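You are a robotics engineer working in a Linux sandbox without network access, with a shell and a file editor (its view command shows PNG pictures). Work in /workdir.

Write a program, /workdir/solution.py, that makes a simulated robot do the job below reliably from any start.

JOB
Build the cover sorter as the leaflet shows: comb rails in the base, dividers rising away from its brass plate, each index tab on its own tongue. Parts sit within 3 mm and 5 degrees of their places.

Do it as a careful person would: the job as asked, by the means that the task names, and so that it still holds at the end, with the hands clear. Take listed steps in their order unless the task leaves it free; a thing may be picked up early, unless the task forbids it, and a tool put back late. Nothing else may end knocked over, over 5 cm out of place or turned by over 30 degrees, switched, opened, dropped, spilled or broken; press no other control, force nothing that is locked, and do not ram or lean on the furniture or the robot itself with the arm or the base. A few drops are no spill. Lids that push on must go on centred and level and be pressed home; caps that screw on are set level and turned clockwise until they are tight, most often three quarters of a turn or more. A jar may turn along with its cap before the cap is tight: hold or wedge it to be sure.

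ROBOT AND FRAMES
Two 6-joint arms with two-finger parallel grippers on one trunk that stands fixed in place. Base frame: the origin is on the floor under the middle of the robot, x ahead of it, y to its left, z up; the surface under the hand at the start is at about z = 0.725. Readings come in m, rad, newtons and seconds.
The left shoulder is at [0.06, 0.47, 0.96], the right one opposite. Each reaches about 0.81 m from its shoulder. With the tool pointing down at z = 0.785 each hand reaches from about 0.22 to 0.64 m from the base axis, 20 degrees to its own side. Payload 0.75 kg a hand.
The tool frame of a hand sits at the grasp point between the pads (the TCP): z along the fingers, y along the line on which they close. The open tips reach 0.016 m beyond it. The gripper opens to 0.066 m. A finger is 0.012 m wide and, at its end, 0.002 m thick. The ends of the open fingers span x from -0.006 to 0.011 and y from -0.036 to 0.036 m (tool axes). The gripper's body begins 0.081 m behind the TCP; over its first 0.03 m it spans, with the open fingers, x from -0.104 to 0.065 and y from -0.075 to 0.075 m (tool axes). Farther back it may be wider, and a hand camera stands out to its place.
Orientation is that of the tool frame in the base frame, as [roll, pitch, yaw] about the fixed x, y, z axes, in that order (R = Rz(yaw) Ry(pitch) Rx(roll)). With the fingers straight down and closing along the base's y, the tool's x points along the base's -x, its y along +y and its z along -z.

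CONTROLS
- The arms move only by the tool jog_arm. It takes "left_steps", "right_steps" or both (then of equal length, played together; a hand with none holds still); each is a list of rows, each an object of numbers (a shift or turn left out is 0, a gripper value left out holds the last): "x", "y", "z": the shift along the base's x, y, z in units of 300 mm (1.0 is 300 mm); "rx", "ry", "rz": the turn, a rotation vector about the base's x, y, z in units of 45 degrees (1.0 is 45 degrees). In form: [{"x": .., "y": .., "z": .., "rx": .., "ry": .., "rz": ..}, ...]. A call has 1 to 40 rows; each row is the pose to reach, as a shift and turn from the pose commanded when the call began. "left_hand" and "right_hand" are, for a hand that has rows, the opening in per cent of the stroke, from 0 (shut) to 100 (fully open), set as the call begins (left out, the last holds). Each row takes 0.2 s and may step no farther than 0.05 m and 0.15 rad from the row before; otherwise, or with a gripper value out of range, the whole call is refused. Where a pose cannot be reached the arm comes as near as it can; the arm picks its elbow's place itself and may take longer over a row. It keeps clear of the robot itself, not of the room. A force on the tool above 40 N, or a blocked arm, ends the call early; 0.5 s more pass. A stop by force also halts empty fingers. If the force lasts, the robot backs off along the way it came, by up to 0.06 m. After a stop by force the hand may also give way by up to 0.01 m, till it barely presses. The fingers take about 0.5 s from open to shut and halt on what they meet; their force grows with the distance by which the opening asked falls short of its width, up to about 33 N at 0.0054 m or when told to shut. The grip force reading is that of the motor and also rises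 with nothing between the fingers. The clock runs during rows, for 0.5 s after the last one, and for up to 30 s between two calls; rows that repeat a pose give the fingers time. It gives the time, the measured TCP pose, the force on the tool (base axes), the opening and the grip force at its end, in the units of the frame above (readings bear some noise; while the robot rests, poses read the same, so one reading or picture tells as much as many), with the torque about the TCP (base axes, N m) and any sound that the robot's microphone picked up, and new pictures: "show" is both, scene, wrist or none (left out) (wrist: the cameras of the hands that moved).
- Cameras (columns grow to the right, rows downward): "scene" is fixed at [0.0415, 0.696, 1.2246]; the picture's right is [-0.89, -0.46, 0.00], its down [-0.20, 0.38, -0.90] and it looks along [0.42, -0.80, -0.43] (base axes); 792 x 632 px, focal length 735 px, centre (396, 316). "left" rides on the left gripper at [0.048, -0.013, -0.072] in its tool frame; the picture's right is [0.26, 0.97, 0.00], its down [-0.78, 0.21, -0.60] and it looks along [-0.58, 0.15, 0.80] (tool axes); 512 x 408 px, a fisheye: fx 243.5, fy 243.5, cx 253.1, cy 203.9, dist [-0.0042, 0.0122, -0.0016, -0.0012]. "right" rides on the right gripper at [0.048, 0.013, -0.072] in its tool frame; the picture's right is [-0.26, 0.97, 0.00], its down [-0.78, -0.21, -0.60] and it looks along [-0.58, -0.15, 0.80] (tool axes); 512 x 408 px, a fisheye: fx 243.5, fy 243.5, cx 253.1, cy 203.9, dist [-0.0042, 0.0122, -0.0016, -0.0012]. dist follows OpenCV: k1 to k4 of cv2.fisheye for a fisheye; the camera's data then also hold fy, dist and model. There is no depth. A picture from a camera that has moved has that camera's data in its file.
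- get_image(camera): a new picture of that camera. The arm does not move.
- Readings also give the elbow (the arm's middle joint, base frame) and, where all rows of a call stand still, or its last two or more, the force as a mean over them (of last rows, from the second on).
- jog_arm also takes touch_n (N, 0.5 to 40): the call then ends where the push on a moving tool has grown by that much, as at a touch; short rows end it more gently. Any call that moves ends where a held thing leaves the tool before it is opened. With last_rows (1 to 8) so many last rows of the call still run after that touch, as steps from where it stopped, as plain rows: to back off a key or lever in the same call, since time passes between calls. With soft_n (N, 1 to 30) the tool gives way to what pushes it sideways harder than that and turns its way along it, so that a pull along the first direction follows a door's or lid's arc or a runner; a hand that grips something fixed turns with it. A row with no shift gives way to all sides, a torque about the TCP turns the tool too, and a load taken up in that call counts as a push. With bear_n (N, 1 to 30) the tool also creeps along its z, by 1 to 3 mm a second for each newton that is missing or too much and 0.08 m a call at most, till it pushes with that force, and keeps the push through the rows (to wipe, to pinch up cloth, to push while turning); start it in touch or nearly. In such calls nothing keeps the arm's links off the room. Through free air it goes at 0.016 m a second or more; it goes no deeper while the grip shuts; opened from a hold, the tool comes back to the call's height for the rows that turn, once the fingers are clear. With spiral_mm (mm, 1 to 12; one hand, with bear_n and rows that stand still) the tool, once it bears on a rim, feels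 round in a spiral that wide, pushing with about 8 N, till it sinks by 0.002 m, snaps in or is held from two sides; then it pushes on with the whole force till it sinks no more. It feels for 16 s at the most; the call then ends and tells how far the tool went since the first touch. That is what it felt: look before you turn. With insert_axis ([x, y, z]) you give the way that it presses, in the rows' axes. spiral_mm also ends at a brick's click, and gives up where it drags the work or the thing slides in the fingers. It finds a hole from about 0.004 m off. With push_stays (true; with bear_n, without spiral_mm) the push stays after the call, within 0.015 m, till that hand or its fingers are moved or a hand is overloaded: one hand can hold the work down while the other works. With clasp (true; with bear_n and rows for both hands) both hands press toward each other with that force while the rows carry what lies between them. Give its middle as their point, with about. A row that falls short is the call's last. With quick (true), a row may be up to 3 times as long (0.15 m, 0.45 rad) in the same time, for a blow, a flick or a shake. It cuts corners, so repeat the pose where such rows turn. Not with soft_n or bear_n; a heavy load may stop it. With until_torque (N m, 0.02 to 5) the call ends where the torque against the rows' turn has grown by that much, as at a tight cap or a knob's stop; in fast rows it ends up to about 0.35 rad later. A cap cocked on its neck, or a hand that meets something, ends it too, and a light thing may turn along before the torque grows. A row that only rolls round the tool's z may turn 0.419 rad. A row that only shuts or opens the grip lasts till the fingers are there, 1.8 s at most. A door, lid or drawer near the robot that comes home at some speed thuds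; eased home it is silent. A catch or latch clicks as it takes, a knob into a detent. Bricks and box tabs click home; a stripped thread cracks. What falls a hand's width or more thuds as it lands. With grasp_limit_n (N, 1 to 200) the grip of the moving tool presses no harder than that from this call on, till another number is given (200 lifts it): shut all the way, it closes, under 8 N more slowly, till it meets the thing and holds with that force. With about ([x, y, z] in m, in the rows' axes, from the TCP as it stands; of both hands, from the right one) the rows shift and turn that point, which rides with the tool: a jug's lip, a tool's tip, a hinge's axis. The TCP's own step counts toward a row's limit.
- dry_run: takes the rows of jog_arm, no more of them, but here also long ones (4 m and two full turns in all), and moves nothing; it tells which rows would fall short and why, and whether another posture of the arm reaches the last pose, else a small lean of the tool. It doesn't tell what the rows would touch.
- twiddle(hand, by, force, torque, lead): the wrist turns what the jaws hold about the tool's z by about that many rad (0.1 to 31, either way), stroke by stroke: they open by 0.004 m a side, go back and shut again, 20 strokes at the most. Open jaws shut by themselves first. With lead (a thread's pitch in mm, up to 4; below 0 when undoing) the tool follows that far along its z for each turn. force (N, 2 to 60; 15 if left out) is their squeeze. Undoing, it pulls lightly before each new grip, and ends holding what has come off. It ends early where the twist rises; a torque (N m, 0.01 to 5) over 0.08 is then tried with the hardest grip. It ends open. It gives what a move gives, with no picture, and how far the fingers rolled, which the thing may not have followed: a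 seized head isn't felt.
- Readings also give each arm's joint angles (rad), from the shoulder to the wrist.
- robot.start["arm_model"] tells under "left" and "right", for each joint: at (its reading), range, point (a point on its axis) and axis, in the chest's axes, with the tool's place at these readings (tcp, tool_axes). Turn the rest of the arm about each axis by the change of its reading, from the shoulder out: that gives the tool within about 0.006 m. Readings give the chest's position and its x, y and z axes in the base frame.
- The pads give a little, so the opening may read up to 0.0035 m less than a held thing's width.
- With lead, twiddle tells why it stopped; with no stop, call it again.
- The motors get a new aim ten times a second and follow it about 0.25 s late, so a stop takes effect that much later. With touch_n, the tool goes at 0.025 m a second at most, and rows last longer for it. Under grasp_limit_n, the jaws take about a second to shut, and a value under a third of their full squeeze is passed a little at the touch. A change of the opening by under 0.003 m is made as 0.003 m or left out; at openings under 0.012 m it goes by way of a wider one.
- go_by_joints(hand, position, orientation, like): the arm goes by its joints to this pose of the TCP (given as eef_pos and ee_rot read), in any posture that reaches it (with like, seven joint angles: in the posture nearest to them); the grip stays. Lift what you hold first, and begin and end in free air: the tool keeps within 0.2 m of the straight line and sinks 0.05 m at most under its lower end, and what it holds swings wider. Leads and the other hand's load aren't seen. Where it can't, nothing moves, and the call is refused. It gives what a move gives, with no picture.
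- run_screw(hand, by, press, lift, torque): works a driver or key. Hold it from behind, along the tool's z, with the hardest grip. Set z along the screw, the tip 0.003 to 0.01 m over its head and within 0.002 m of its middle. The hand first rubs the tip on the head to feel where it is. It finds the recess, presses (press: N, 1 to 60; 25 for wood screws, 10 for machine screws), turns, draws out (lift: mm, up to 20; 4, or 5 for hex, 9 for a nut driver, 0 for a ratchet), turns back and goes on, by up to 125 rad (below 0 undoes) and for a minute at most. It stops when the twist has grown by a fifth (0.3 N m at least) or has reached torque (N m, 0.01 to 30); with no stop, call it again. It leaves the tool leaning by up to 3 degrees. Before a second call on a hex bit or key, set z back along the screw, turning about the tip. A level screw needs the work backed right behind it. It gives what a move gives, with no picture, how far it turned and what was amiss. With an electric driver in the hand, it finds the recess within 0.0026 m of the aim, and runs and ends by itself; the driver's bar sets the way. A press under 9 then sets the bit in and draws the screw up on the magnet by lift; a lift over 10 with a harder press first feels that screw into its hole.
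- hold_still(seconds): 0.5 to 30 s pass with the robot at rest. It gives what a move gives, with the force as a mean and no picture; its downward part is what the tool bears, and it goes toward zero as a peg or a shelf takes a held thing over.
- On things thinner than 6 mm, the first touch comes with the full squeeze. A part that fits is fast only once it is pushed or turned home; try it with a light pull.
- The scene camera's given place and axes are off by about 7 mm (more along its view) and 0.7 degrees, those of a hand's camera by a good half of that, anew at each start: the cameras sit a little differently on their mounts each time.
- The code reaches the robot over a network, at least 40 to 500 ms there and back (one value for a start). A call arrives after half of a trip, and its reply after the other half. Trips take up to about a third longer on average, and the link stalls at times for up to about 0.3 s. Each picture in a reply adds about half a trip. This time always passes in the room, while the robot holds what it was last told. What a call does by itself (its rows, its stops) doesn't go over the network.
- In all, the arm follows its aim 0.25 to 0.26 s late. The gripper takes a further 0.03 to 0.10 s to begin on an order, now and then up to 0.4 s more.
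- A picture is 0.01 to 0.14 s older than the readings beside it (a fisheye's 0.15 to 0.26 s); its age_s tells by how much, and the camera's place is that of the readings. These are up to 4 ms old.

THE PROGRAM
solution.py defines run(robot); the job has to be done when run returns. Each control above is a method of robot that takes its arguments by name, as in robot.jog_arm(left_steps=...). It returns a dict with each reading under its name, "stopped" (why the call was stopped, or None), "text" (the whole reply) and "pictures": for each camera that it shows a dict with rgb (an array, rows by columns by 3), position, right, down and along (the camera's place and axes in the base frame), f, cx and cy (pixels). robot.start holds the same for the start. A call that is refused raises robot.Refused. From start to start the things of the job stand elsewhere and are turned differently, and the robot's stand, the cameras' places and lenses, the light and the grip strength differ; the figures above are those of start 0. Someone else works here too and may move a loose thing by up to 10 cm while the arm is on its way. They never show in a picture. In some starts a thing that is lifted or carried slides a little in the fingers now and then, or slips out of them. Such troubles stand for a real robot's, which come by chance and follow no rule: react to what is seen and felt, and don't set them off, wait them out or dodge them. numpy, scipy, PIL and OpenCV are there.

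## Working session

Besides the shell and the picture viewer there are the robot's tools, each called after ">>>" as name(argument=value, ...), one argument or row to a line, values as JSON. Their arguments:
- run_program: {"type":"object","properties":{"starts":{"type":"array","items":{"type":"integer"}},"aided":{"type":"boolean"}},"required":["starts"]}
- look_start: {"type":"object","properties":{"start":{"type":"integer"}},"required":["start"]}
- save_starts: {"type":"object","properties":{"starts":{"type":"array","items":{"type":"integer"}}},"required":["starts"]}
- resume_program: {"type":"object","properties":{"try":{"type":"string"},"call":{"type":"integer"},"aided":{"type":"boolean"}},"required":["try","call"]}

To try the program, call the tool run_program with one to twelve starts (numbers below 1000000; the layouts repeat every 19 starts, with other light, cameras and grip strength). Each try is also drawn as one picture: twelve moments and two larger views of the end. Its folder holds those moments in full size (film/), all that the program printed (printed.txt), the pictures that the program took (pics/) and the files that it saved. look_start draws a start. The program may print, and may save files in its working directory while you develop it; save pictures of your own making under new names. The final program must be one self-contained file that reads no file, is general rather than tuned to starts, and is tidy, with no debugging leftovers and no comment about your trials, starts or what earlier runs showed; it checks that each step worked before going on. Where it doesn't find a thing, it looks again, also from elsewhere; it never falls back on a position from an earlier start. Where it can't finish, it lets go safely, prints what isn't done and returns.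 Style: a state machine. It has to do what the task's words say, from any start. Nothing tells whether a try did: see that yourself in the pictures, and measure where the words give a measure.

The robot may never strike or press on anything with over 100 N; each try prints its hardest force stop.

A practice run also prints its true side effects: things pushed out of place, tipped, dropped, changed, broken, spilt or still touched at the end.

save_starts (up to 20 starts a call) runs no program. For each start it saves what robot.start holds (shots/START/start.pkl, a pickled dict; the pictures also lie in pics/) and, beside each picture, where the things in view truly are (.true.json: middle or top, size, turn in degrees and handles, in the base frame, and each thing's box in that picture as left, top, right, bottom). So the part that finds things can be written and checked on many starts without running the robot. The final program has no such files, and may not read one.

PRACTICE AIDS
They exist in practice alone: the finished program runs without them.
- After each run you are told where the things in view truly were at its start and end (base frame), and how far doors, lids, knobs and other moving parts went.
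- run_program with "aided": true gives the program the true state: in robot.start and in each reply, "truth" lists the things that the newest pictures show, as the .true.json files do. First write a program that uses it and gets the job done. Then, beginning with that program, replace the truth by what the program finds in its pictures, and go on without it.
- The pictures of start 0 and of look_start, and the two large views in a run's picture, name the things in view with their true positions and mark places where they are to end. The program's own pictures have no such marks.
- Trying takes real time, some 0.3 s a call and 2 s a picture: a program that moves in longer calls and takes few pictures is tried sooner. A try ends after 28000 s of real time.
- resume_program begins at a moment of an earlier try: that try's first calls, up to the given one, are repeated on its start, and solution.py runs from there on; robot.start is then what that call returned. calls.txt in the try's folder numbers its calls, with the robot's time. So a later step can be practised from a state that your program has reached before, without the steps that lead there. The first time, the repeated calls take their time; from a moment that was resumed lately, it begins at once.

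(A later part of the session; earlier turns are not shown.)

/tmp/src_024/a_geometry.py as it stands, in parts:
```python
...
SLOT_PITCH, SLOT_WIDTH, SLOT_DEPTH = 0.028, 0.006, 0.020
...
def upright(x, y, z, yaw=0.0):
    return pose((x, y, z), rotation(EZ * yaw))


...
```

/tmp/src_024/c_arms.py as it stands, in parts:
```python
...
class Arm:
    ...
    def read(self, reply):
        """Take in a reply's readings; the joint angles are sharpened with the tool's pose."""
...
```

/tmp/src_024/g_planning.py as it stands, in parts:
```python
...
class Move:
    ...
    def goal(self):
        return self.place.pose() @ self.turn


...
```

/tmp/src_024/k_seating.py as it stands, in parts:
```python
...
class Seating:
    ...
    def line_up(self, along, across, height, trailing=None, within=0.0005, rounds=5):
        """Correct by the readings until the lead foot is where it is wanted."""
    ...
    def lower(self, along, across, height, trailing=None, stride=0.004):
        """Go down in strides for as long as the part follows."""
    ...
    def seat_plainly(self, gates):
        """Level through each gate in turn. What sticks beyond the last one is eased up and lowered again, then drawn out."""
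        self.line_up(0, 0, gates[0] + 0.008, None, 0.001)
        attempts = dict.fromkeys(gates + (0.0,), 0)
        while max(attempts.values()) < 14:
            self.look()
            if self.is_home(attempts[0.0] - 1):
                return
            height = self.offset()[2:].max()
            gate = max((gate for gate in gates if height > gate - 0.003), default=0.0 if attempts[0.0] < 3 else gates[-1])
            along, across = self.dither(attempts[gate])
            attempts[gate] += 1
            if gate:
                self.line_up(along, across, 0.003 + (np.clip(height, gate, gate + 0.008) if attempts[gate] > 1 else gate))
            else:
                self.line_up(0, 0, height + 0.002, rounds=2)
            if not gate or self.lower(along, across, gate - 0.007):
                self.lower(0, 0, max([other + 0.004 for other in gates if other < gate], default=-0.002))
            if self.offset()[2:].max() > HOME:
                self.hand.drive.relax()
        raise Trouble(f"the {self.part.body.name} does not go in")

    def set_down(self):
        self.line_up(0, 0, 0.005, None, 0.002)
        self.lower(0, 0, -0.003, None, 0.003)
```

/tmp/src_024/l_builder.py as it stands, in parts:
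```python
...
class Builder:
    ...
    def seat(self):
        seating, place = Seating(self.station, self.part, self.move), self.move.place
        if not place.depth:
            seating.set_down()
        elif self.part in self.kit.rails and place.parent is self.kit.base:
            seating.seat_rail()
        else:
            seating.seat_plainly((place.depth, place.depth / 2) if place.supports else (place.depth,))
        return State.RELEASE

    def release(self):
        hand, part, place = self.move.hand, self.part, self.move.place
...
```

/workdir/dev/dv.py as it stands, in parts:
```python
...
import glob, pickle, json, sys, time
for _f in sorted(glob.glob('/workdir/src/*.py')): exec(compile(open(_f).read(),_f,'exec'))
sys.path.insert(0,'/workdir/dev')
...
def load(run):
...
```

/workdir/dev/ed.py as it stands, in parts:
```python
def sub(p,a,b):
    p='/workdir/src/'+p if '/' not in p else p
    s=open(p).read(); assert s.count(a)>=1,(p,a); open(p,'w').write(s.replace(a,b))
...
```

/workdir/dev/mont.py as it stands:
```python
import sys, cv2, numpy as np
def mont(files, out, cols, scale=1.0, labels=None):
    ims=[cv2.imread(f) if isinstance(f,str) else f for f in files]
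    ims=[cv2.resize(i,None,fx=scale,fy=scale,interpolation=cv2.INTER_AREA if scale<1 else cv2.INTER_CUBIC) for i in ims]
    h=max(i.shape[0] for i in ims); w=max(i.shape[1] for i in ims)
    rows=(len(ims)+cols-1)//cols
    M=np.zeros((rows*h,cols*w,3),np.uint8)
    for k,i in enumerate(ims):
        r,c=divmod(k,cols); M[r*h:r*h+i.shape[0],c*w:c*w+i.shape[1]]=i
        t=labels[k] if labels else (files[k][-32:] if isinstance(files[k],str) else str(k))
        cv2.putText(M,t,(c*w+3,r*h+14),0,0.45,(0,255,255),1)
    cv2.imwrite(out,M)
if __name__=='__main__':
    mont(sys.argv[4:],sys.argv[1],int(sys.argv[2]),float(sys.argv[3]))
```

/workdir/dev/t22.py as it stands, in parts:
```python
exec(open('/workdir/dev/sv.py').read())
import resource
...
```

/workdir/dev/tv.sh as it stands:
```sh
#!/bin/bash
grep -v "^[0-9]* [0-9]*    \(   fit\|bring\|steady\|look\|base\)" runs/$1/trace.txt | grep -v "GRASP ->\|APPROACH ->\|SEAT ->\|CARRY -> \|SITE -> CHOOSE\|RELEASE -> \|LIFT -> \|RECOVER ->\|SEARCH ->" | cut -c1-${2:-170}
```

```bash
cd /workdir; python dev/judge.py runs/024*; cat /tmp/t22.out | cut -c1-170 | tail -42; dev/tv.sh 024_start95 | cut -c1-170 | head -60
```

```text
runs/024_start101 OK div3:1.1/0 yel3:1.0/0 pur6:0.9/0 maxtilt 0
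runs/024_start113 BAD red1:3.1/2 div1:1.4/2 div0:1.1/0 maxtilt 2
runs/024_start85 OK pur6:1.6/0 gre4:1.5/0 red1:1.4/0 maxtilt 0
runs/024_start95 OK pur6:1.2/0 blu5:1.0/0 div5:0.9/0 maxtilt 0
runs/024_start96 OK blu5:1.6/0 pur6:1.6/0 red1:1.6/0 maxtilt 0
runs/024_start97 OK div5:0.9/0 gre4:0.9/0 div4:0.9/0 maxtilt 0
008 1 30s ba98@2 ra87@0 di87@0 re82@0 or86@0 ye84@0 gr82@0 bl92@0 pu77@0 brass [-0.6, -1.96] 
008 10 35s ba92@0 ra86@0 di94@0 re77@0 or75@0 ye90@0 gr75@0 bl79@0 pu81@0 brass [8.74, -19.46] 
008 11 35s ba96@0 ra89@0 di94@0 re83@0 or83@0 ye79@0 gr78@0 bl70@0 pu83@0 brass [13.32, -9.52] 
008 13 48s ba93@0 ra85@0 di90@0 re77@0 or84@0 ye74@0 gr82@0 bl83@0 pu71@0 brass [17.07, 0.0] {'yellow': [7.0, 1.0]}
008 14 114s ba95@0 ra85@0 di80@0 re84@0 or83@0 ye84@0 gr89@0 bl86@0 pu86@0 brass [3.13, -1.71] 
008 16 37s ba97@2 ra87@0 di95@0 re85@0 or84@0 ye82@0 gr75@0 bl80@0 pu86@0 brass [16.38, -9.76] {'rail': [8.0, 1.0], 'divider': [10.0, 2.0], 'red': [10.0, 1.0], 'orange': 
008 17 51s ba95@0 ra84@0 di89@0 re71@0 or82@0 ye86@0 gr75@0 bl84@0 pu81@0 brass [7.89, -21.15] 
008 18 39s ba93@0 ra89@0 di93@0 re85@0 or83@0 ye81@0 gr81@0 bl87@0 pu75@0 brass [18.16, 0.0] {'rail': [9.0, 1.0], 'red': [11.0, 0.0], 'orange': [11.0, 1.0], 'yellow': [11
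008 3 47s ba96@0 ra82@0 di95@0 re85@0 or87@0 ye86@0 gr72@0 bl81@0 pu68@0 brass [0.0, -22.13] {'base': [7.0, 1.0], 'rail': [8.0, 1.0], 'orange': [10.0, 4.0], 'yellow': [9.
008 5 40s ba93@1 ra90@0 di95@0 re74@0 or87@0 ye79@0 gr83@0 bl84@0 pu87@0 brass [23.92, 0.0] 
008 7 40s ba93@0 ra84@0 di94@0 re71@0 or85@0 ye87@0 gr83@0 bl76@0 pu83@0 brass [15.11, 0.0] 
008 9 42s ba95@0 ra84@0 di95@0 re81@0 or85@0 ye83@0 gr77@0 bl84@0 pu82@0 brass [25.56, 0.0] 
013 1 35s ba98@0 ra89@0 di90@0 re78@0 or82@0 ye82@0 gr89@0 bl88@0 pu77@0 brass [-1.62, -3.49] 
013 10 39s ba94@0 ra90@0 di94@0 re83@0 or76@0 ye82@0 gr82@0 bl75@0 pu82@0 brass [4.61, -23.39] 
013 11 39s ba94@0 ra84@0 di93@0 re68@0 or77@0 ye84@0 gr84@0 bl67@0 pu73@0 brass [27.61, -6.82] 
013 3 35s ba92@0 ra79@0 di97@0 re78@0 or84@0 ye80@0 gr83@0 bl82@0 pu73@0 brass [0.0, -15.09] {'base': [7.0, 1.0], 'rail': [8.0, 1.0], 'orange': [10.0, 0.0], 'yellow': [9.
013 4 37s ba93@0 ra83@0 di88@0 re76@0 or82@0 ye78@0 gr85@0 bl87@0 pu75@0 brass [16.59, 0.0] 
013 9 36s ba96@0 ra89@0 di95@0 re69@0 or84@0 ye86@0 gr78@0 bl78@0 pu84@0 brass [25.69, 0.0] 
014 19 36s ba97@0 ra86@0 di93@0 re85@0 or74@0 ye85@0 gr83@0 bl80@0 pu82@0 brass [5.47, 0.0] 
014 20 33s ba98@0 ra86@0 di93@0 re71@0 or83@0 ye82@0 gr89@0 bl88@0 pu81@0 brass [-0.35, -3.16] 
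014 22 32s ba90@0 ra75@0 di95@0 re77@0 or78@0 ye70@0 gr79@0 bl80@0 pu78@0 brass [0.0, -15.07] {'rail': [7.0, 1.0], 'orange': [9.0, 2.0], 'yellow': [8.0, 0.0], 'green': [9
014 24 33s ba95@0 ra87@0 di95@0 re75@0 or86@0 ye86@0 gr86@0 bl88@0 pu84@0 brass [10.45, 0.0] 
014 28 29s ba94@0 ra84@0 di92@0 re73@0 or83@0 ye86@0 gr74@0 bl79@0 pu88@0 brass [20.2, 0.0] 
014 29 26s ba91@0 ra85@0 di89@0 re85@0 or79@0 ye82@0 gr82@0 bl82@0 pu75@0 brass [2.38, -9.83] 
014 31 26s ba94@0 ra91@0 di95@0 re79@0 or81@0 ye82@0 gr76@0 bl87@0 pu88@0 brass [9.15, 0.0] 
019 21 26s ba91@0 ra80@0 di96@0 re84@0 or84@0 ye0@0 gr80@0 bl86@0 pu86@0 brass [13.74, 0.0] {'rail': [8.0, 0.0], 'red': [8.0, 2.0], 'orange': [9.0, 1.0], 'yellow': None, 
019 26 26s ba92@0 ra89@0 di93@0 re75@0 or84@0 ye82@0 gr86@0 bl75@0 pu81@0 brass [6.34, 0.0] 
019 34 28s ba91@0 ra81@0 di94@0 re76@0 or85@0 ye78@0 gr80@0 bl80@0 pu83@0 brass [10.4, 0.0] 
019 37 28s ba89@0 ra81@0 di89@0 re84@0 or78@0 ye72@0 gr68@0 bl72@0 pu86@0 brass [16.57, 0.0] {'base': [7.0, 1.0], 'rail': [10.0, 1.0], 'red': [12.0, 1.0], 'orange': [12.0
019 44 29s ba97@4 ra86@0 di94@0 re82@0 or83@0 ye82@0 gr78@0 bl83@0 pu80@0 brass [7.96, 0.0] 
019 54 29s ba93@0 ra92@4 di94@0 re74@0 or77@0 ye86@0 gr84@0 bl83@0 pu78@0 brass [4.49, -4.43] {'divider': [7.0, 1.0], 'orange': [8.0, 2.0], 'green': [8.0, 1.0], 'blue': [
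019 59 29s ba92@0 ra82@0 di95@0 re78@0 or84@0 ye86@0 gr78@0 bl68@0 pu84@0 brass [14.32, 0.0] {'rail': [9.0, 0.0], 'red': [8.0, 2.0], 'orange': [9.0, 0.0], 'yellow': [8.0,
019 71 29s ba92@0 ra92@0 di95@0 re73@0 or85@0 ye85@0 gr80@0 bl86@0 pu76@0 brass [0.69, 0.0] 
019 72 30s ba91@0 ra87@0 di95@0 re81@0 or85@0 ye86@0 gr85@0 bl86@0 pu85@0 brass [12.14, 0.0] 
019 75 28s ba89@0 ra90@0 di91@0 re84@0 or88@0 ye84@0 gr81@0 bl87@0 pu84@0 brass [15.78, 0.0] {'base': [7.0, 1.0], 'rail': [10.0, 0.0], 'red': [12.0, 1.0], 'orange': [12.0
019 85 29s ba95@0 ra81@0 di90@0 re80@0 or88@0 ye0@0 gr75@0 bl79@0 pu84@0 brass [21.87, 0.0] {'yellow': None}
019 93 28s ba95@2 ra82@1 di90@0 re78@0 or79@0 ye80@0 gr76@0 bl85@0 pu79@0 brass [1.88, -29.99] 
456
23 76 SURVEY -> SEARCH base [415.0 -58.6 724.9] -89.0
23 76 SITE -> APPROACH purple tab left grip [-1.2 0.0 23.8][-0.34  0.   -0.94] cost 1.3 home False goal [375.0 375.0 725.0] 45
44 129 SITE -> APPROACH base left grip [-98.2 -3.5 30.5][ 0.  0. -1.] cost 0.4 home False goal [370.3 13.0 725.0] -100
73 183 SLIDE -> SITE base [373.9 12.8 724.7] -98.6
73 183 CHOOSE -> APPROACH comb rail left grip [18.9 -0.0 43.9][-0.26  0.   -0.97] cost 0.3 home True goal [360.8 -74.2 736.7] 171
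104 241 CHOOSE -> APPROACH comb rail left grip [8.7 0.0 43.4][ 0.34  0.   -0.94] cost 0.1 home True goal [386.5 100.2 736.8] -9
114 266 CARRY TROUBLE Trouble('the comb rail has slipped out of the fingers')
135 307 SURVEY -> SEARCH base [373.8 12.9 724.6] -98.5
143 346    search comb rail [398.4 192.4 815.2] True [0.46 0.69 0.5  0.72 0.89 0.35 0.34] [366.2 197.8 735.1] up [-0. -0.  1.]
143 346 CHOOSE -> APPROACH comb rail left grip [-8.7 -0.0 43.4][-0.34  0.   -0.94] cost 0.1 home True goal [386.7 99.8 736.5] -9
174 414 CHOOSE -> APPROACH divider 7 right grip [19.3 -0.0 117.4][-0.34  0.   -0.94] cost 0.1 home True goal [456.6 -0.5 744.6] -98
214 486 CHOOSE -> APPROACH divider 6 right grip [18.5 -0.0 107.3][-0.17  0.   -0.98] cost 1.1 home True goal [428.4 4.0 744.7] -99
257 557 CHOOSE -> APPROACH divider 5 right grip [-9.5 -0.0 96.3][-0.17  0.   -0.98] cost 1.1 home True goal [400.5 8.0 744.7] -99
296 624 CHOOSE -> APPROACH divider 4 right grip [46.0 -0.0 85.7][-0.09  0.   -1.  ] cost 1.5 home True goal [372.7 12.2 744.6] -99
334 689 CHOOSE -> APPROACH divider 3 right grip [18.0 -0.0 74.7][-0.09  0.   -1.  ] cost 0.9 home True goal [345.1 16.6 744.6] -99
374 757 CHOOSE -> APPROACH divider 2 right grip [10.0 0.0 63.7][ 0.09  0.   -1.  ] cost 0.9 home True goal [317.4 21.3 744.7] -99
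414 830 CHOOSE -> APPROACH divider 1 right grip [10.0 0.0 52.7][ 0.09  0.   -1.  ] cost 0.9 home True goal [289.5 26.2 745.0] -99
423 851 CARRY TROUBLE Trouble('the divider 1 has slipped out of the fingers')
445 899 SURVEY -> SEARCH base [373.1 13.2 724.8] -98.6
451 923    search divider 1 [359.7 -295.4 848.0] True [0.58 0.63 0.62 0.88 0.88 0.32 0.33 0.37 0.36] [356.2 -304.7 735.2] up [-0. -0.  1.]
451 923 CHOOSE -> APPROACH divider 1 right grip [10.0 0.0 52.7][ 0.09  0.   -1.  ] cost 0.9 home True goal [289.5 26.1 744.8] -99
490 995 CHOOSE -> APPROACH green tab left grip [-2.4 0.0 23.5][-0.17  0.   -0.98] cost 0.2 home True goal [398.5 -4.6 845.4] 82
520 1054 CHOOSE -> APPROACH blue tab left grip [-0.0 5.7 21.0][ 0.   -0.42 -0.91] cost 1.4 home True goal [422.4 -37.0 856.4] 81
551 1122 CHOOSE -> APPROACH purple tab left grip [-1.2 0.0 23.8][ 0.64 -0.   -0.77] cost 2.1 home True goal [445.6 -68.7 867.4] -99
579 1183 CHOOSE -> APPROACH red tab left grip [-3.5 0.0 23.0][ 0.  0. -1.] cost 0.0 home True goal [327.5 90.9 812.0] -99
606 1235 CHOOSE -> APPROACH orange tab left grip [4.5 -0.0 22.3][-0.17  0.   -0.98] cost 0.2 home True goal [351.6 58.5 823.0] -99
638 1298 CHOOSE -> APPROACH yellow tab left grip [-0.0 -3.5 23.0][ 0.  0. -1.] cost 0.4 home True goal [375.2 26.7 834.2] -99
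672 1366 CHOOSE -> INSPECT 
678 1388 INSPECT -> FINISH 
679 1394 FINISH -> DONE 
```

```bash
cd /workdir; cat dev/judge.py; grep -n "divider 2 \|red tab" runs/024_start113/trace.txt | grep CHOOSE
```

```text
# final truth (last sightings in an aided log) against the nominal places on the true base
exec(open('/workdir/dev/dv.py').read())
def judge(things):
    base=[t for t in things if 'base' in t['name']][0]; out=[]; worst=0
    def nominal(B):
        N={('rail',s):(transform(B,(s*GROOVE_X,0,.036))) for s in(-1,1)}
        for k in range(7):
            H=DIVIDER_HEIGHTS[k]+(TONGUE_HEIGHT if k else 0); N['divider',k]=transform(B,(0,(k-3)*SLOT_PITCH,.02+H/2))
            if k: N[TAB_COLOURS[k],k]=transform(B,(TONGUE_X[k],(k-3)*SLOT_PITCH,.02+DIVIDER_HEIGHTS[k]+.013))
        return N
    best=None
    for dy in np.radians(np.linspace(-.6,.6,13)):
        B=upright(*base['centre'][:2],TABLE_Z,np.radians(base['yaw'])+dy); rows=[]
        for (key,k),p in nominal(B).items():
            C=[t for t in things if key in t['name']]
            if not C: rows.append((99,key,k,0)); continue
            t=min(C,key=lambda t:np.linalg.norm(t['centre']-p)); rows.append((1000*np.linalg.norm(t['centre']-p),key,k,t.get('tilt',0)))
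        s=sum(min(r[0],5)**2 for r in rows)
        if best is None or s<best[0]: best=(s,rows)
    rows=best[1]
    return ('OK ' if max(r[0] for r in rows)<3 else 'BAD ')+' '.join('%s%d:%.1f/%d'%(r[1][:3],r[2],r[0],r[3]) for r in sorted(rows,reverse=True)[:3])+' maxtilt %d'%max(r[3] for r in rows)
if __name__=='__main__':
  for run in sys.argv[1:]:
    L=load(run.split('/')[-1]); T={}
    for e in L[-12:]:
        for t in e[2].get('truth') or []:
            T[(t['name'],round(t['size'][2]*100),tuple(np.round(np.array(t['centre'])*50)) if 'rail' in t['name'] else 0)]=t
    print(run,judge(list(T.values())) if T else 'no truth'); del L
366:361 697 CHOOSE -> APPROACH divider 2 right grip [-10.0 -0.0 63.7][-0.09  0.   -1.  ] cost 0.9 home True goal [363.5 7.5 745.1] -99
561:559 1101 CHOOSE -> APPROACH red tab left grip [3.5 -0.0 23.0][ 0.  0. -1.] cost 0.0 home True goal [373.8 76.8 811.8] -99
```

```bash
cd /workdir; sed -n '366,425p;561,600p' runs/024_start113/trace.txt | cut -c1-210; tail -8 runs/024_start113/trace.txt | cut -c1-330; python - <<'EOF'
exec(open('/workdir/dev/dv.py').read())
L=load('024_start113'); last=None
for n,e in enumerate(L):
    for t in e[2].get('truth') or []:
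        if 'divider' in t['name'] and abs(t['size'][2]-.077)<.004 and n>375:
            s=(np.round(np.array(t['centre'])*1000).tolist(),t['yaw'],t.get('tilt'))
            if s!=last: print(n,s)
            last=s
EOF
```

```text
361 697 CHOOSE -> APPROACH divider 2 right grip [-10.0 -0.0 63.7][-0.09  0.   -1.  ] cost 0.9 home True goal [363.5 7.5 745.1] -99
363 705       fit drack:97/344+s91/510 base:s66/90 rail:s81/22 rail:s88/18 d1:100/88+s95/109 d5:s36/19 d6:s67/68 d7:s98/118 d2:95/184+s96/118
365 708       fit drack:97/355+s90/468 base:s68/69 railR:s100/28 rail:s81/22 rail:s90/22 d1:100/75+s94/98 d5:s49/44 d6:s74/83 d7:s98/118 d2:95/192+s97/100
367 712 APPROACH -> GRASP tool off [0.3 0.1 -0.6] [-1.7 1.1 2.6] w 18.9
368 714 GRASP -> LIFT tool off [0.4 0.0 -0.5] [-0.0 0.1 0.1] w 3.9
370 717       fit base:s63/76 drack:98/64+s91/277 rail:s77/22 rail:s90/20 d1:99/92+s95/104 d5:s48/37 d6:s66/75 d7:s98/118 d2:83/190+s96/112
370 717 LIFT -> CARRY tool off [0.7 0.0 -0.5] [-1.3 2.0 -0.4] w 3.9
372 726       fit base:98/69+s70/227 railR:s97/39 drack:s90/291 rail:87/47+s88/75 rail:s88/132 d1:s95/142 d2:85/196+s91/78 d3:99/104+s98/91 d4:97/110+s93/94 d5:95/71+s69/69 d6:97/70+s83/105 d7:0/51+s96/118 red:
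374 729       fit base:95/470+s85/909 railR:s97/39 drack:s91/291 d1:s94/142 d3:98/112+s99/88 d4:94/121+s95/94 d5:100/67+s91/69 d6:100/33+s92/105 d7:s94/118 red:s81/16 orange:s81/16 yellow:s100/21 green:s93/15 r
374 729    look ->  [-0.4 -1.4 58.5 59.4] yaw 0.4 sd [0.4 0.1 0.5 2.1 5.3 1.3] ERR[0.5 -1.7 -1.7]
374 729 CARRY -> SEAT tool off [0.8 0.0 -0.8] [-1.0 6.4 -0.3] w 3.9
375 732    bring  [-0.0 0.0 48.0] got [0.3 -0.2 45.9 45.5] rot [-3.2 2.1 1.6]
376 733    bring  [-0.0 0.0 48.0] got [0.8 -0.1 47.6 46.8] rot [2.1 4.6 1.2]
377 734       fit base:92/428+s86/904 railR:s97/39 drack:s91/291 d1:s94/142 d3:99/101+s99/88 d4:89/112+s94/94 d5:100/57+s95/69 d6:100/20+s92/105 d7:s92/118 red:s81/16 orange:s86/15 yellow:s100/21 green:s86/15 r
377 734    look ->  [0.9 -0.2 47.8 46.9] yaw 1.4 sd [0.4 0.1 0.5 2.0 5.3 1.3] ERR[0.8 -1.3 -1.3]
378 736    bring  [-0.0 0.0 43.0] got [1.6 1.0 44.7 43.5] rot [3.5 6.7 -4.4]
379 737    bring  [-0.0 0.0 43.0] got [1.5 0.8 43.8 42.8] rot [2.4 5.7 -4.4]
380 738    bring  [-0.0 0.0 43.0] got [1.0 1.5 42.7 42.0] rot [2.0 4.1 -4.1]
381 740    bring  [-0.0 0.0 43.0] got [0.1 0.2 41.9 41.7] rot [0.5 1.1 4.0]
382 741    steady [-0.0 0.0 37.9] got [1.4 0.9 40.1 39.2] rot [1.5 5.5 3.4]
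383 742    steady [-0.0 0.0 33.9] got [1.9 0.7 36.3 35.1] rot [4.0 7.1 -4.4]
384 744    steady [-0.0 0.0 33.0] got [-0.5 -1.0 30.3 30.8] rot [-1.2 -3.0 1.7]
385 745    steady [-0.0 0.0 26.3] got [0.3 0.5 26.5 26.6] rot [0.2 -0.6 1.6]
386 746    steady [-0.0 0.0 24.0] got [-0.0 0.0 22.9 22.7] rot [-0.6 1.2 0.3]
388 749       fit base:94/358+s88/884 railR:s97/39 drack:s91/291 d1:s95/142 d3:99/107+s98/85 d4:94/88+s97/94 d5:100/24+s100/69 d6:s97/105 d7:s98/118 red:s88/17 orange:s82/17 yellow:s100/21 green:s93/15 rail:91/
388 749    look ->  [0.3 -0.1 23.2 22.8] yaw -0.5 sd [0.4 0.1 0.5 2.0 5.1 1.4] ERR[1.1 -0.4 -0.7]
389 751    steady [-0.0 -0.0 19.2] got [-0.3 0.4 19.3 18.8] rot [2.2 2.8 -0.8]
390 752    steady [-0.0 -0.0 15.2] got [-1.8 -1.0 11.0 12.2] rot [-3.9 -6.9 4.5]
391 753    steady [-0.0 -0.0 13.0] got [0.3 0.3 12.4 12.3] rot [-1.0 0.8 -2.6]
392 755    steady [-0.0 -0.0 8.4] got [-0.9 0.1 7.4 7.1] rot [0.9 2.0 1.3]
393 756    steady [-0.0 -0.0 4.4] got [-1.9 -0.5 1.6 2.5] rot [-0.8 -4.8 1.9]
394 757    steady [-0.0 -0.0 0.4] got [-0.4 -0.2 -0.6 0.2] rot [-0.7 -4.5 1.1]
395 758    steady [-0.0 -0.0 -2.0] got [-0.2 0.0 -0.8 -0.1] rot [-0.0 -4.4 1.3]
396 760       fit base:96/349+s87/849 railR:s97/39 drack:90/11+s90/291 d1:s95/142 d3:100/146+s98/71 d4:92/60+s98/87 d5:s100/69 d6:s94/105 d7:s96/118 red:s86/15 yellow:s100/21 green:s93/15 rail:93/56+s79/43 rail
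396 760    look ->  [0.0 -0.5 -0.9 -0.0] yaw 1.3 sd [0.3 0.1 0.5 2.0 5.0 1.2] ERR[0.9 -0.6 -0.1]
396 760 SEAT -> RELEASE 
400 768       fit base:74/66+s69/223 railR:s100/39 drack:100/23+s90/291 rail:90/80+s88/68 rail:100/22+s91/127 d1:s95/142 d3:98/101+s98/88 d4:94/112+s98/94 d5:100/66+s98/69 d6:100/27+s92/105 d7:s97/118 red:s86/1
400 768 RELEASE -> SITE rest [-0.4 -0.5 -0.0] [0.2 -0.0 -0.4] ERR[1.1 -0.8 0.3]
400 768 SITE -> CHOOSE 
400 768 CHOOSE -> APPROACH divider 1 right grip [10.0 0.0 52.7][ 0.09  0.   -1.  ] cost 0.9 home True goal [335.6 11.9 745.0] -99
403 781       fit drack:92/318+s90/389 base:81/79+s54/42 rail:82/35 rail:63/62 d2:90/60 d3:89/68 d4:98/69 d5:100/17 d7:s92/55 d1:90/182+s95/103
405 784       fit drack:91/344+s91/379 base:77/85+s100/19 rail:100/24 rail:70/69 d2:87/57 d3:93/58 d4:100/59 d5:100/10 d7:s93/65 d1:89/185+s95/100
406 787 APPROACH -> GRASP tool off [-0.3 -1.1 -0.7] [-2.0 -0.5 -2.6] w 18.9
407 789 GRASP -> LIFT tool off [0.3 -0.0 -0.6] [-0.1 2.6 -0.1] w 3.8
409 792       fit base:68/26+s70/24 drack:95/145+s89/287 rail:91/12 rail:64/25 d2:88/46 d3:92/61 d7:s93/51 d1:97/188+s82/98
409 792 LIFT -> CARRY tool off [0.0 0.2 -0.5] [-0.7 2.8 -1.4] w 3.8
411 801       fit base:92/56+s69/221 railR:s100/39 drack:s90/300 rail:s88/68 rail:100/29+s90/127 d1:98/189+s95/64 d2:96/92+s97/89 d3:98/99+s97/88 d4:98/75+s98/94 d5:100/78+s99/105 d6:100/80+s93/105 d7:89/80+s97
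413 804       fit base:98/659+s89/1001 railR:s97/39 drack:s89/300 d2:99/123+s96/89 d3:98/144+s97/88 d4:100/117+s98/94 d5:98/89+s98/105 d6:100/56+s95/105 d7:96/23+s97/118 red:s86/15 orange:s82/17 green:s93/15 bl
413 804    look ->  [2.3 0.9 61.3 59.6] yaw -0.6 sd [0.8 0.2 0.5 2.3 4.7 1.2] ERR[0.3 -0.6 0.1]
413 804 CARRY -> SEAT tool off [0.4 0.2 -0.6] [0.4 2.0 -0.6] w 3.8
414 807    bring  [-0.0 -0.0 48.0] got [2.2 -0.6 45.4 44.4] rot [-3.6 -5.7 0.2]
415 808    bring  [-0.0 -0.0 48.0] got [1.4 -0.2 45.7 45.0] rot [-1.1 -3.9 1.0]
416 809    bring  [-0.0 -0.0 48.0] got [1.3 -0.7 47.5 46.6] rot [-1.3 -5.2 1.4]
417 810    bring  [-0.0 -0.0 48.0] got [-2.7 -0.3 47.8 49.5] rot [0.8 9.3 -0.6]
418 812    bring  [-0.0 -0.0 48.0] got [0.5 0.0 47.9 47.4] rot [3.4 -2.9 -0.8]
419 812       fit base:92/592+s89/992 railR:s97/39 drack:s90/300 d2:100/116+s96/89 d3:82/146+s98/88 d4:100/94+s98/94 d5:98/75+s99/105 d6:97/43+s94/105 d7:71/14+s97/118 red:s86/15 orange:s76/17 green:s93/15 blue
419 812    look ->  [0.4 -0.1 47.6 47.2] yaw 0.7 sd [0.9 0.1 0.5 2.2 4.7 1.2] ERR[0.4 -0.5 0.0]
420 815    bring  [0.0 -0.0 43.0] got [2.8 -0.3 41.6 39.3] rot [-3.6 -13.1 1.2]
421 816    bring  [0.0 -0.0 43.0] got [0.6 -0.6 41.2 40.4] rot [-1.7 -4.9 -3.8]
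422 817    bring  [0.0 -0.0 43.0] got [0.0 -0.1 41.5 41.1] rot [-1.0 -2.2 -0.3]
559 1101 CHOOSE -> APPROACH red tab left grip [3.5 -0.0 23.0][ 0.  0. -1.] cost 0.0 home True goal [373.8 76.8 811.8] -99
562 1116       fit base:s75/214 railR:96/97+s97/34 rail:s85/41 rail:s89/114 d1:s90/56 d2:s98/89 d3:s99/88 d4:s97/94 d5:s100/84 d6:s97/88 d7:s98/88 orange:92/52+s82/17 yellow:s100/21 green:s100/17 blue:s96/32 pu
564 1119       fit base:s75/214 railR:96/98+s97/34 rail:s85/41 rail:s87/114 d1:s90/56 d2:s98/89 d3:s98/88 d4:s97/94 d5:s100/84 d6:s97/81 d7:s99/80 orange:92/55+s76/17 yellow:s100/21 green:s100/17 blue:s96/32 pu
567 1124 APPROACH -> GRASP tool off [-0.9 -1.9 -0.8] [2.9 -4.8 -2.0] w 25.7
568 1126 GRASP -> LIFT tool off [-0.7 -0.0 0.4] [0.1 -6.5 -0.0] w 11.1
570 1129       fit base:s74/215 railR:96/96+s96/35 rail:s85/42 rail:s87/114 d1:s91/58 d2:s97/89 d3:s99/88 d4:s98/94 d5:s100/84 d6:s97/78 d7:s98/83 orange:91/56+s76/17 yellow:s100/21 green:s100/17 blue:s96/32 pu
570 1129 LIFT -> CARRY tool off [-0.8 -0.0 0.6] [0.4 -3.3 0.1] w 11.1
572 1137       fit base:96/156+s76/215 railR:99/108+s97/34 rail:96/41+s85/42 rail:85/14+s84/114 d1:64/78+s91/58 d2:100/56+s98/89 d3:86/77+s98/88 d4:73/83+s97/94 d5:77/71+s100/84 d6:83/79+s96/88 d7:78/91+s99/92 
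574 1140       fit base:90/925+s90/1052 railR:97/99+s97/34 drack:97/36+s89/300 rail:87/76+s85/42 rail:100/15+s82/114 d1:98/84+s91/58 d3:93/119+s97/88 d4:84/102+s97/94 d5:81/102+s100/84 d6:76/105+s96/88 d7:94/94
574 1140    look ->  [-1.1 -1.3 33.2 33.2] yaw -0.5 sd [0.3 0.2 0.5 3.9 7.2 3.6] ERR[0.2 -1.6 0.9]
574 1140 CARRY -> SEAT tool off [-1.1 0.0 1.0] [1.4 2.9 0.6] w 11.1
575 1144    bring  [-0.0 0.0 18.0] got [0.4 -0.9 18.1 18.1] rot [5.0 -1.5 -2.3]
576 1144       fit base:88/909+s90/1049 railR:98/98+s97/34 drack:99/34+s90/300 rail:84/76+s85/42 rail:93/16+s84/114 d1:98/82+s91/58 d3:95/124+s98/88 d4:83/100+s97/94 d5:79/103+s100/84 d6:75/107+s96/88 d7:84/77+
576 1144    look ->  [0.6 -1.0 17.8 17.8] yaw -1.9 sd [0.3 0.2 0.5 3.9 7.2 3.6] ERR[0.8 -1.9 0.5]
577 1147    bring  [-0.0 -0.0 13.0] got [0.5 -0.7 13.4 13.4] rot [2.2 0.2 -2.1]
578 1148    bring  [-0.0 -0.0 13.0] got [0.4 -0.6 13.5 13.5] rot [1.7 0.6 -2.1]
579 1149    bring  [-0.0 -0.0 13.0] got [0.3 -0.4 13.6 13.6] rot [1.9 0.4 -2.1]
580 1151    steady [-0.0 0.0 9.6] got [-0.9 0.7 9.7 9.7] rot [1.9 -3.3 0.3]
581 1152    steady [-0.0 0.0 5.6] got [0.9 -1.1 3.9 3.9] rot [-4.5 2.8 4.9]
582 1154    steady [-0.0 0.0 3.0] got [1.2 -1.2 2.3 2.3] rot [-5.8 4.1 -1.5]
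583 1155    steady [-0.0 -0.0 -1.7] got [0.3 1.5 0.7 0.7] rot [4.1 0.6 -1.6]
584 1156    steady [0.0 0.0 -2.0] got [-0.0 2.2 0.7 0.7] rot [10.0 -4.8 -1.4]
585 1157       fit base!:80/904+s89/1042 railR:98/95+s96/33 drack:100/29+s89/300 rail:88/78+s87/47 rail:93/16+s88/116 d1:98/80+s96/58 d3:92/128+s97/88 d4:44/107+s90/96 d5:84/104+s100/55 d6:66/90+s94/89 d7:100/4
585 1157    look ->  [-0.1 0.2 0.5 0.5] yaw 0.4 sd [0.3 0.2 0.5 4.0 7.2 3.6] ERR[-0.2 -1.5 0.3]
585 1157 SEAT -> RELEASE 
589 1165       fit base:95/156+s72/216 railR:98/104+s96/33 drack:100/52+s89/300 rail:87/40+s87/47 rail:95/20+s88/115 d1:100/74+s94/58 d2:92/108+s100/75 d3:96/161+s98/88 d4:90/106+s95/96 d5:79/91+s100/55 d6:79/9
589 1165 RELEASE -> SITE rest [0.4 1.2 0.5] [13.3 6.0 1.3] ERR[0.5 -1.0 0.2]
589 1165 SITE -> CHOOSE 
589 1165 CHOOSE -> APPROACH orange tab left grip [3.5 -0.0 23.0][ 0.  0. -1.] cost 0.2 home True goal [398.2 45.0 823.3] -99
591 1175       fit base:s72/216 railR:91/147+s97/34 rail:s89/48 rail:s89/115 d1:s91/59 d2:s100/75 d3:s98/88 d4:s95/95 d5:s100/55 d6:s97/89 d7:s99/92 red:s87/16 yellow:s100/21 green:s100/17 blue:s100/33 purple:s
593 1178       fit base:s72/216 railR:93/123+s97/34 rail:s85/48 rail:s88/115 d1:s91/59 d2:s100/75 d3:s98/88 d4:s95/89 d5:s100/54 d6:s97/89 d7:s99/92 red:s88/17 yellow:s100/21 green:s100/17 blue:s100/33 purple:s
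594 1181 APPROACH -> GRASP tool off [0.8 1.0 1.0] [-5.0 3.3 0.6] w 26.0
595 1183 GRASP -> LIFT tool off [0.4 0.0 0.7] [-0.1 1.5 0.0] w 11.1
597 1186       fit base:s72/216 railR:96/129+s94/34 rail:s89/48 rail:s88/115 d1:s91/59 d2:s100/75 d3:s98/88 d4:s94/89 d5:s100/55 d6:s97/89 d7:s99/92 red:s88/17 yellow:s100/21 green:s100/17 blue:s100/33 purple:s
597 1186 LIFT -> CARRY tool off [0.6 0.1 1.2] [0.2 3.3 0.4] w 11.1
599 1195       fit base:96/87+s72/216 railR:61/93+s100/34 drack:100/32+s88/300 rail:100/42+s85/48 rail:s90/115 d1:97/111+s91/59 d2:100/60+s100/75 d3:96/75+s98/88 d4:93/92+s95/96 d5:93/66+s100/55 d6:100/60+s97/8
601 1198       fit base:95/920+s90/1040 railR:77/87+s97/34 drack:100/30+s88/300 rail:94/77+s83/48 rail:100/12+s89/115 d1:98/130+s91/59 d2:72/62+s100/75 d4:96/138+s96/94 d5:100/93+s100/55 d6:100/94+s97/89 d7:77/
601 1198    look ->  [-0.2 -1.1 31.7 31.7] yaw -1.3 sd [0.3 0.2 0.6 3.8 7.6 3.6] ERR[0.1 -1.3 1.7]
601 1198 CARRY -> SEAT tool off [0.2 0.1 0.1] [0.9 -3.3 0.7] w 11.1
602 1201    bring  [-0.0 0.0 18.0] got [-1.3 -1.4 15.3 15.3] rot [-3.4 0.4 -1.4]
655 1288       fit base:s73/217 railR:s96/33 drack:100/14+s88/300 rail:s80/50 rail:93/48+s90/120 d1:98/72+s91/60 d2:100/74+s100/75 d3:100/71+s100/70 d4:58/94+s90/70 d5:97/137+s100/83 d6:93/106+s96/88 d7:79/76+s98/91 red:100/40+s88/17 orange:90/75+s90/21 green:92/26+s100/17 blue:s100/34 purple:s92/39 yellow:84/57+s100/21
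655 1288 RELEASE -> SITE rest [0.3 -0.5 0.2] [21.1 2.9 15.6] ERR[-0.6 -0.4 0.2]
655 1288 SITE -> CHOOSE 
655 1288 CHOOSE -> INSPECT 
657 1292       fit base:90/842+s91/1072 d2:88/90+s97/92 d3:91/97+s97/91 d4:92/119+s100/93 d5:88/119+s100/99 d6:93/125+s97/121 d7:93/112+s97/129 railR:s96/33 drack:98/59+s90/300 rail:s86/50 rail:92/64+s89/120 d1:98/80+s91/60 red:s88/17 orange:76/13+s90/21 yellow:88/40+s100/21 green:90/44+s100/17 blue:88/51+s100/34 purple:80/34+s9
660 1306       fit base:94/1117+s90/1098 d2:94/169+s97/92 d3:96/162+s97/91 d4:92/163+s100/93 d5:97/169+s100/99 d6:95/72+s97/121 d7:97/42+s95/129 railR:78/55+s96/33 drack:99/49+s89/300 rail:98/52+s87/55 rail:97/54+s89/120 d1:100/136+s93/80 red:87/39+s88/17 orange:84/39+s90/21 yellow:84/39+s100/21 green:94/38+s100/17 blue:s100/34 
660 1306 INSPECT -> FINISH 
661 1312 FINISH -> DONE 
376 ([371.0, 5.0, 832.0], -99.0, 1)
378 ([371.0, 6.0, 829.0], -100.0, 1)
379 ([371.0, 6.0, 828.0], -100.0, 1)
380 ([372.0, 5.0, 827.0], -100.0, 1)
381 ([371.0, 4.0, 827.0], -99.0, 0)
382 ([372.0, 5.0, 824.0], -99.0, 1)
383 ([371.0, 6.0, 821.0], -100.0, 1)
384 ([370.0, 4.0, 815.0], -99.0, 0)
385 ([371.0, 5.0, 811.0], -99.0, 0)
386 ([371.0, 4.0, 807.0], -99.0, 0)
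387 ([370.0, 5.0, 807.0], -100.0, 1)
389 ([371.0, 4.0, 803.0], -100.0, 1)
390 ([370.0, 3.0, 795.0], -99.0, 0)
391 ([371.0, 5.0, 796.0], -100.0, 0)
392 ([370.0, 4.0, 791.0], -99.0, 0)
393 ([369.0, 3.0, 786.0], -99.0, 0)
394 ([370.0, 5.0, 784.0], -99.0, 0)
395 ([370.0, 5.0, 783.0], -99.0, 0)
426 ([370.0, 4.0, 783.0], -99.0, 0)
427 ([370.0, 5.0, 783.0], -99.0, 0)
431 ([370.0, 4.0, 783.0], -99.0, 0)
466 ([370.0, 4.0, 784.0], -99.0, 0)
490 ([370.0, 4.0, 783.0], -99.0, 0)
501 ([370.0, 4.0, 784.0], -99.0, 0)
531 ([370.0, 4.0, 783.0], -99.0, 0)
580 ([370.0, 4.0, 784.0], -99.0, 0)
582 ([370.0, 5.0, 784.0], -99.0, 1)
583 ([371.0, 4.0, 783.0], -99.0, 1)
584 ([371.0, 4.0, 783.0], -99.0, 2)
586 ([371.0, 4.0, 784.0], -99.0, 1)
587 ([371.0, 4.0, 784.0], -99.0, 3)
614 ([371.0, 4.0, 784.0], -99.0, 2)
615 ([370.0, 4.0, 784.0], -99.0, 2)
616 ([371.0, 3.0, 784.0], -99.0, 3)
619 ([371.0, 3.0, 784.0], -99.0, 2)
648 ([371.0, 4.0, 784.0], -99.0, 2)
```

```bash
cd /workdir; python - <<'EOF'
exec(open('/workdir/dev/dv.py').read())
L=load('024_start113')
for n in list(range(578,592))+[612,613,614,615,616,617,618,619,620,660]:
    e=L[n]; r=e[2]; T=r.get('truth') or []
    d=[t for t in T if 'divider' in t['name'] and abs(t['size'][2]-.077)<.004]; tb=[t for t in T if 'red' in t['name']]; b=[t for t in T if 'base' in t['name']]
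    f=lambda t:(np.round(np.array(t[0]['centre'])*1000,1).tolist(),t[0]['yaw'],t[0].get('tilt'),t[0]['foot_top_z']) if t else None
    print(n,e[0],{k:v for k,v in e[1].items() if 'steps' not in k},np.round(np.array(r['left_eef_pos'])*1000,1),r['left_grip_width'],r['left_wrist_force'],'\n      d',f(d),'tab',f(tb),'base',f(b))
print(d)
EOF
```

```text
578 jog_arm {} [375.8  57.4 848.3] 0.0111 [-2.3, 3.4, -0.2] 
      d ([370.0, 4.0, 783.0], -99.0, 0, [0.745, 0.822]) tab ([381.0, 73.0, 838.0], -100.0, 1, [0.824, 0.851]) base ([425.0, -5.0, 735.0], -99.0, 0, [0.725, 0.745])
579 jog_arm {} [375.9  57.3 848.4] 0.0111 [-2.2, 3.1, 0.9] 
      d ([370.0, 4.0, 783.0], -99.0, 0, [0.745, 0.822]) tab ([381.0, 73.0, 838.0], -100.0, 1, [0.825, 0.851]) base ([425.0, -5.0, 735.0], -99.0, 0, [0.725, 0.745])
580 jog_arm {} [376.7  55.9 844.7] 0.0111 [-1.6, 1.9, 1.0] 
      d ([370.0, 4.0, 784.0], -99.0, 0, [0.745, 0.822]) tab ([382.0, 72.0, 834.0], -99.0, 0, [0.821, 0.847]) base ([425.0, -5.0, 735.0], -99.0, 0, [0.725, 0.745])
581 jog_arm {} [375.4  58.  838.6] 0.0111 [0.2, -1.2, 1.2] 
      d ([370.0, 4.0, 784.0], -99.0, 0, [0.745, 0.822]) tab ([381.0, 74.0, 828.0], -99.0, 1, [0.815, 0.841]) base ([425.0, -5.0, 735.0], -99.0, 0, [0.725, 0.745])
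582 jog_arm {} [375.5  58.1 837. ] 0.0111 [-0.9, 0.9, 0.2] 
      d ([370.0, 5.0, 784.0], -99.0, 1, [0.745, 0.822]) tab ([381.0, 74.0, 826.0], -100.0, 1, [0.813, 0.84]) base ([425.0, -5.0, 735.0], -99.0, 0, [0.725, 0.745])
583 jog_arm {} [377.8  57.  835.6] 0.0111 [-1.0, 0.2, 8.8] 
      d ([371.0, 4.0, 783.0], -99.0, 1, [0.745, 0.822]) tab ([383.0, 73.0, 825.0], -100.0, 1, [0.812, 0.838]) base ([425.0, -5.0, 735.0], -99.0, 0, [0.725, 0.745])
584 jog_arm {} [378.3  56.7 835.5] 0.0111 [0.3, 1.5, 16.8] 
      d ([371.0, 4.0, 783.0], -99.0, 2, [0.745, 0.822]) tab ([383.0, 73.0, 825.0], -100.0, 1, [0.812, 0.838]) base ([425.0, -5.0, 735.0], -99.0, 0, [0.725, 0.745])
585 jog_arm {'show': 'both'} [378.3  56.6 835.5] 0.0111 [0.9, 0.4, 17.0] 
      d ([371.0, 4.0, 783.0], -99.0, 2, [0.745, 0.822]) tab ([383.0, 72.0, 825.0], -100.0, 0, [0.812, 0.838]) base ([425.0, -5.0, 735.0], -99.0, 0, [0.725, 0.745])
586 jog_arm {} [378.2  56.8 837.3] 0.0111 [-0.4, 1.1, -0.1] 
      d ([371.0, 4.0, 784.0], -99.0, 1, [0.745, 0.822]) tab ([383.0, 73.0, 826.0], -99.0, 0, [0.813, 0.839]) base ([425.0, -5.0, 735.0], -99.0, 0, [0.725, 0.745])
587 jog_arm {'left_hand': 30.3030303030303} [378.8  57.2 837.6] 0.02 [-0.6, 1.0, 0.5] 
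      d ([371.0, 4.0, 784.0], -99.0, 3, [0.745, 0.822]) tab ([384.0, 72.0, 825.0], -99.0, 3, [0.812, 0.838]) base ([425.0, -5.0, 735.0], -99.0, 0, [0.725, 0.745])
588 jog_arm {} [378.8  56.7 887.8] 0.02 [2.0, -2.4, -1.5] 
      d ([371.0, 4.0, 784.0], -99.0, 3, [0.745, 0.822]) tab ([384.0, 72.0, 825.0], -99.0, 3, [0.812, 0.838]) base ([425.0, -5.0, 735.0], -99.0, 0, [0.725, 0.745])
589 jog_arm {'show': 'both'} [378.6  56.9 888.2] 0.02 [0.2, 0.6, -1.4] 
      d ([371.0, 4.0, 784.0], -99.0, 3, [0.745, 0.822]) tab ([384.0, 72.0, 825.0], -99.0, 3, [0.812, 0.838]) base ([425.0, -5.0, 735.0], -99.0, 0, [0.725, 0.745])
590 jog_arm {'left_hand': 39.39393939393939} [464.7 251.1 799.3] 0.026 [0.0, -0.2, 2.0] 
      d ([371.0, 4.0, 784.0], -99.0, 3, [0.745, 0.822]) tab ([384.0, 72.0, 825.0], -99.0, 3, [0.812, 0.838]) base ([425.0, -5.0, 735.0], -99.0, 0, [0.725, 0.745])
591 jog_arm {'show': 'both'} [464.6 251.3 799. ] 0.026 [0.2, -0.4, 1.8] 
      d ([371.0, 4.0, 784.0], -99.0, 3, [0.745, 0.822]) tab ([384.0, 72.0, 825.0], -99.0, 3, [0.812, 0.838]) base ([425.0, -5.0, 735.0], -99.0, 0, [0.725, 0.745])
612 jog_arm {} [400.   28.  859.9] 0.0111 [-2.1, 3.2, 0.2] 
      d ([371.0, 4.0, 784.0], -99.0, 3, [0.745, 0.822]) tab ([384.0, 72.0, 825.0], -99.0, 3, [0.812, 0.838]) base ([425.0, -5.0, 735.0], -99.0, 0, [0.725, 0.745])
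613 jog_arm {} [399.7  26.5 856.7] 0.0111 [-1.7, 3.9, 3.8] 
      d ([371.0, 4.0, 784.0], -99.0, 3, [0.745, 0.822]) tab ([384.0, 72.0, 825.0], -99.0, 3, [0.812, 0.838]) base ([425.0, -5.0, 735.0], -99.0, 0, [0.725, 0.745])
614 jog_arm {} [399.1  27.4 850.4] 0.0111 [0.1, -0.4, 1.2] 
      d ([371.0, 4.0, 784.0], -99.0, 2, [0.745, 0.822]) tab ([384.0, 72.0, 825.0], -99.0, 2, [0.812, 0.838]) base ([425.0, -5.0, 735.0], -99.0, 0, [0.725, 0.745])
615 jog_arm {} [399.8  27.6 849.1] 0.0111 [-3.6, 4.1, 0.6] 
      d ([370.0, 4.0, 784.0], -99.0, 2, [0.745, 0.822]) tab ([384.0, 72.0, 825.0], -99.0, 2, [0.812, 0.838]) base ([425.0, -5.0, 735.0], -99.0, 0, [0.725, 0.745])
616 jog_arm {} [401.4  26.5 849. ] 0.0111 [0.3, 1.2, 14.0] 
      d ([371.0, 3.0, 784.0], -99.0, 3, [0.745, 0.822]) tab ([384.0, 72.0, 825.0], -99.0, 3, [0.812, 0.838]) base ([425.0, -5.0, 735.0], -99.0, 0, [0.725, 0.745])
617 jog_arm {'show': 'both'} [401.4  26.5 849.1] 0.0111 [-0.2, -0.5, 10.0] 
      d ([371.0, 3.0, 784.0], -99.0, 3, [0.745, 0.822]) tab ([384.0, 72.0, 825.0], -99.0, 3, [0.812, 0.838]) base ([425.0, -5.0, 735.0], -99.0, 0, [0.725, 0.745])
618 jog_arm {} [401.5  26.6 849.5] 0.0111 [1.5, -3.0, 3.5] 
      d ([371.0, 3.0, 784.0], -99.0, 3, [0.745, 0.822]) tab ([384.0, 72.0, 825.0], -99.0, 3, [0.812, 0.838]) base ([425.0, -5.0, 735.0], -99.0, 0, [0.725, 0.745])
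619 jog_arm {'left_hand': 30.3030303030303} [401.5  26.6 849.5] 0.02 [1.5, -1.6, -1.4] 
      d ([371.0, 3.0, 784.0], -99.0, 2, [0.745, 0.822]) tab ([384.0, 72.0, 825.0], -99.0, 3, [0.812, 0.838]) base ([425.0, -5.0, 735.0], -99.0, 0, [0.725, 0.745])
620 jog_arm {} [401.2  27.6 899.8] 0.02 [0.3, 0.3, -1.8] 
      d ([371.0, 3.0, 784.0], -99.0, 2, [0.745, 0.822]) tab ([384.0, 72.0, 825.0], -99.0, 3, [0.812, 0.838]) base ([425.0, -5.0, 735.0], -99.0, 0, [0.725, 0.745])
660 jog_arm {'show': 'both'} [ 300.9  372.3 1032.3] 0.0202 [1.7, -1.7, 0.4] 
      d ([371.0, 4.0, 784.0], -99.0, 2, [0.745, 0.822]) tab ([384.0, 72.0, 825.0], -99.0, 2, [0.812, 0.838]) base ([425.0, -5.0, 735.0], -99.0, 0, [0.725, 0.745])
[{'name': 'plywood divider', 'centre': [0.371, 0.004, 0.784], 'size': [0.204, 0.005, 0.077], 'yaw': -99.0, 'tilt': 2, 'foot_top_z': [0.745, 0.822]}]
```

```bash
cd /workdir; cat > /tmp/p5.py <<'EOF'
import sys; sys.path.insert(0,'/workdir/dev')
from ed import *
sub('k_seating.py','''                self.lower(0, 0, max([other + 0.004 for other in gates if other < gate], default=-0.002))
''','''                floor = 0.0005 - 0.001 * attempts[0.0] if self.part.is_tab else -0.002
                self.lower(0, 0, max([other + 0.004 for other in gates if other < gate], default=floor))
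''')
sub('k_seating.py','''    def set_down(self):''','''    def right_divider(self):
        """A divider that was pushed aslant stays so; the tab on it serves as a handle to set it upright."""
        above_slots = self.move.place.local[2, 3] - 1.5 * SLOT_DEPTH
        self.line_up(0, above_slots * self.move.goal()[2, 1], 0.001, None, 0.001, 3)

    def set_down(self):''')
sub('l_builder.py','''            seating.seat_plainly((place.depth, place.depth / 2) if place.supports else (place.depth,))
''','''            seating.seat_plainly((place.depth, place.depth / 2) if place.supports else (place.depth,))
            if self.part.is_tab:
                seating.right_divider()
''')
EOF
python /tmp/p5.py; export OMP_NUM_THREADS=1; sed 's#/workdir/src/#/tmp/src_023/#' dev/dv.py > /tmp/dv_old.py; head -5 dev/sv.py; sed 's#/workdir/dev/dv.py#/tmp/dv_old.py#' dev/sv.py > /tmp/sv_old.py; sed 's#/workdir/dev/sv.py#/tmp/sv_old.py#' dev/t22.py > /tmp/t22_old.py; python /tmp/t22_old.py 0 1 019_start21 019_start85 | cut -c1-150; grep -c "search" runs/024_start85/trace.txt; dev/tv.sh 024_start85 | head -8 | cut -c1-170
```

```text
# survey packs: the calls of a first survey; helpers to rebuild a station from one
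exec(open('/workdir/dev/dv.py').read())
import os,re
def pack(run):
    L=load(run); out=[L[0]]; n=0
019 21 26s ba91@0 ra80@0 di95@0 re84@0 or84@0 ye52@4 gr80@0 bl86@0 pu86@0 brass [13.58, 0.0] {'rail': [8.0, 0.0], 'red': [8.0, 2.0], 'orange': [9.0, 1
019 85 27s ba95@0 ra81@1 di90@0 re82@0 or85@0 ye0@0 gr75@0 bl80@0 pu82@0 brass [21.69, 0.0] {'yellow': None}
335
1
21 47 SURVEY -> SEARCH base [482.5 30.9 725.0] -103.0
29 116    search yellow tab [300.0 72.0 725.0] True [0.65 0.65 0.64] [307.5 64.5 724.7] up [ 0.   -0.01  1.  ]
29 116 SITE -> APPROACH yellow tab left grip [3.5 -0.0 23.0][ 0.  0. -1.] cost 0.1 home False goal [390.0 420.0 725.0] 0
48 181 SITE -> APPROACH base left grip [-98.2 -3.5 30.5][ 0.  0. -1.] cost 0.0 home False goal [377.8 78.9 725.0] -97
82 261 SLIDE -> SITE base [382.3 78.2 725.0] -95.6
82 261 CHOOSE -> APPROACH comb rail left grip [-8.7 -0.0 43.4][-0.34  0.   -0.94] cost 0.1 home True goal [373.6 -9.4 737.1] 174
113 340 CHOOSE -> APPROACH comb rail left grip [-8.7 -0.0 43.4][-0.34  0.   -0.94] cost 0.1 home True goal [390.9 165.9 736.7] -5
148 414 CHOOSE -> APPROACH divider 7 right grip [20.3 -0.0 115.9][-0.57  0.   -0.82] cost 0.2 home True goal [466.2 69.8 744.9] -95
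```

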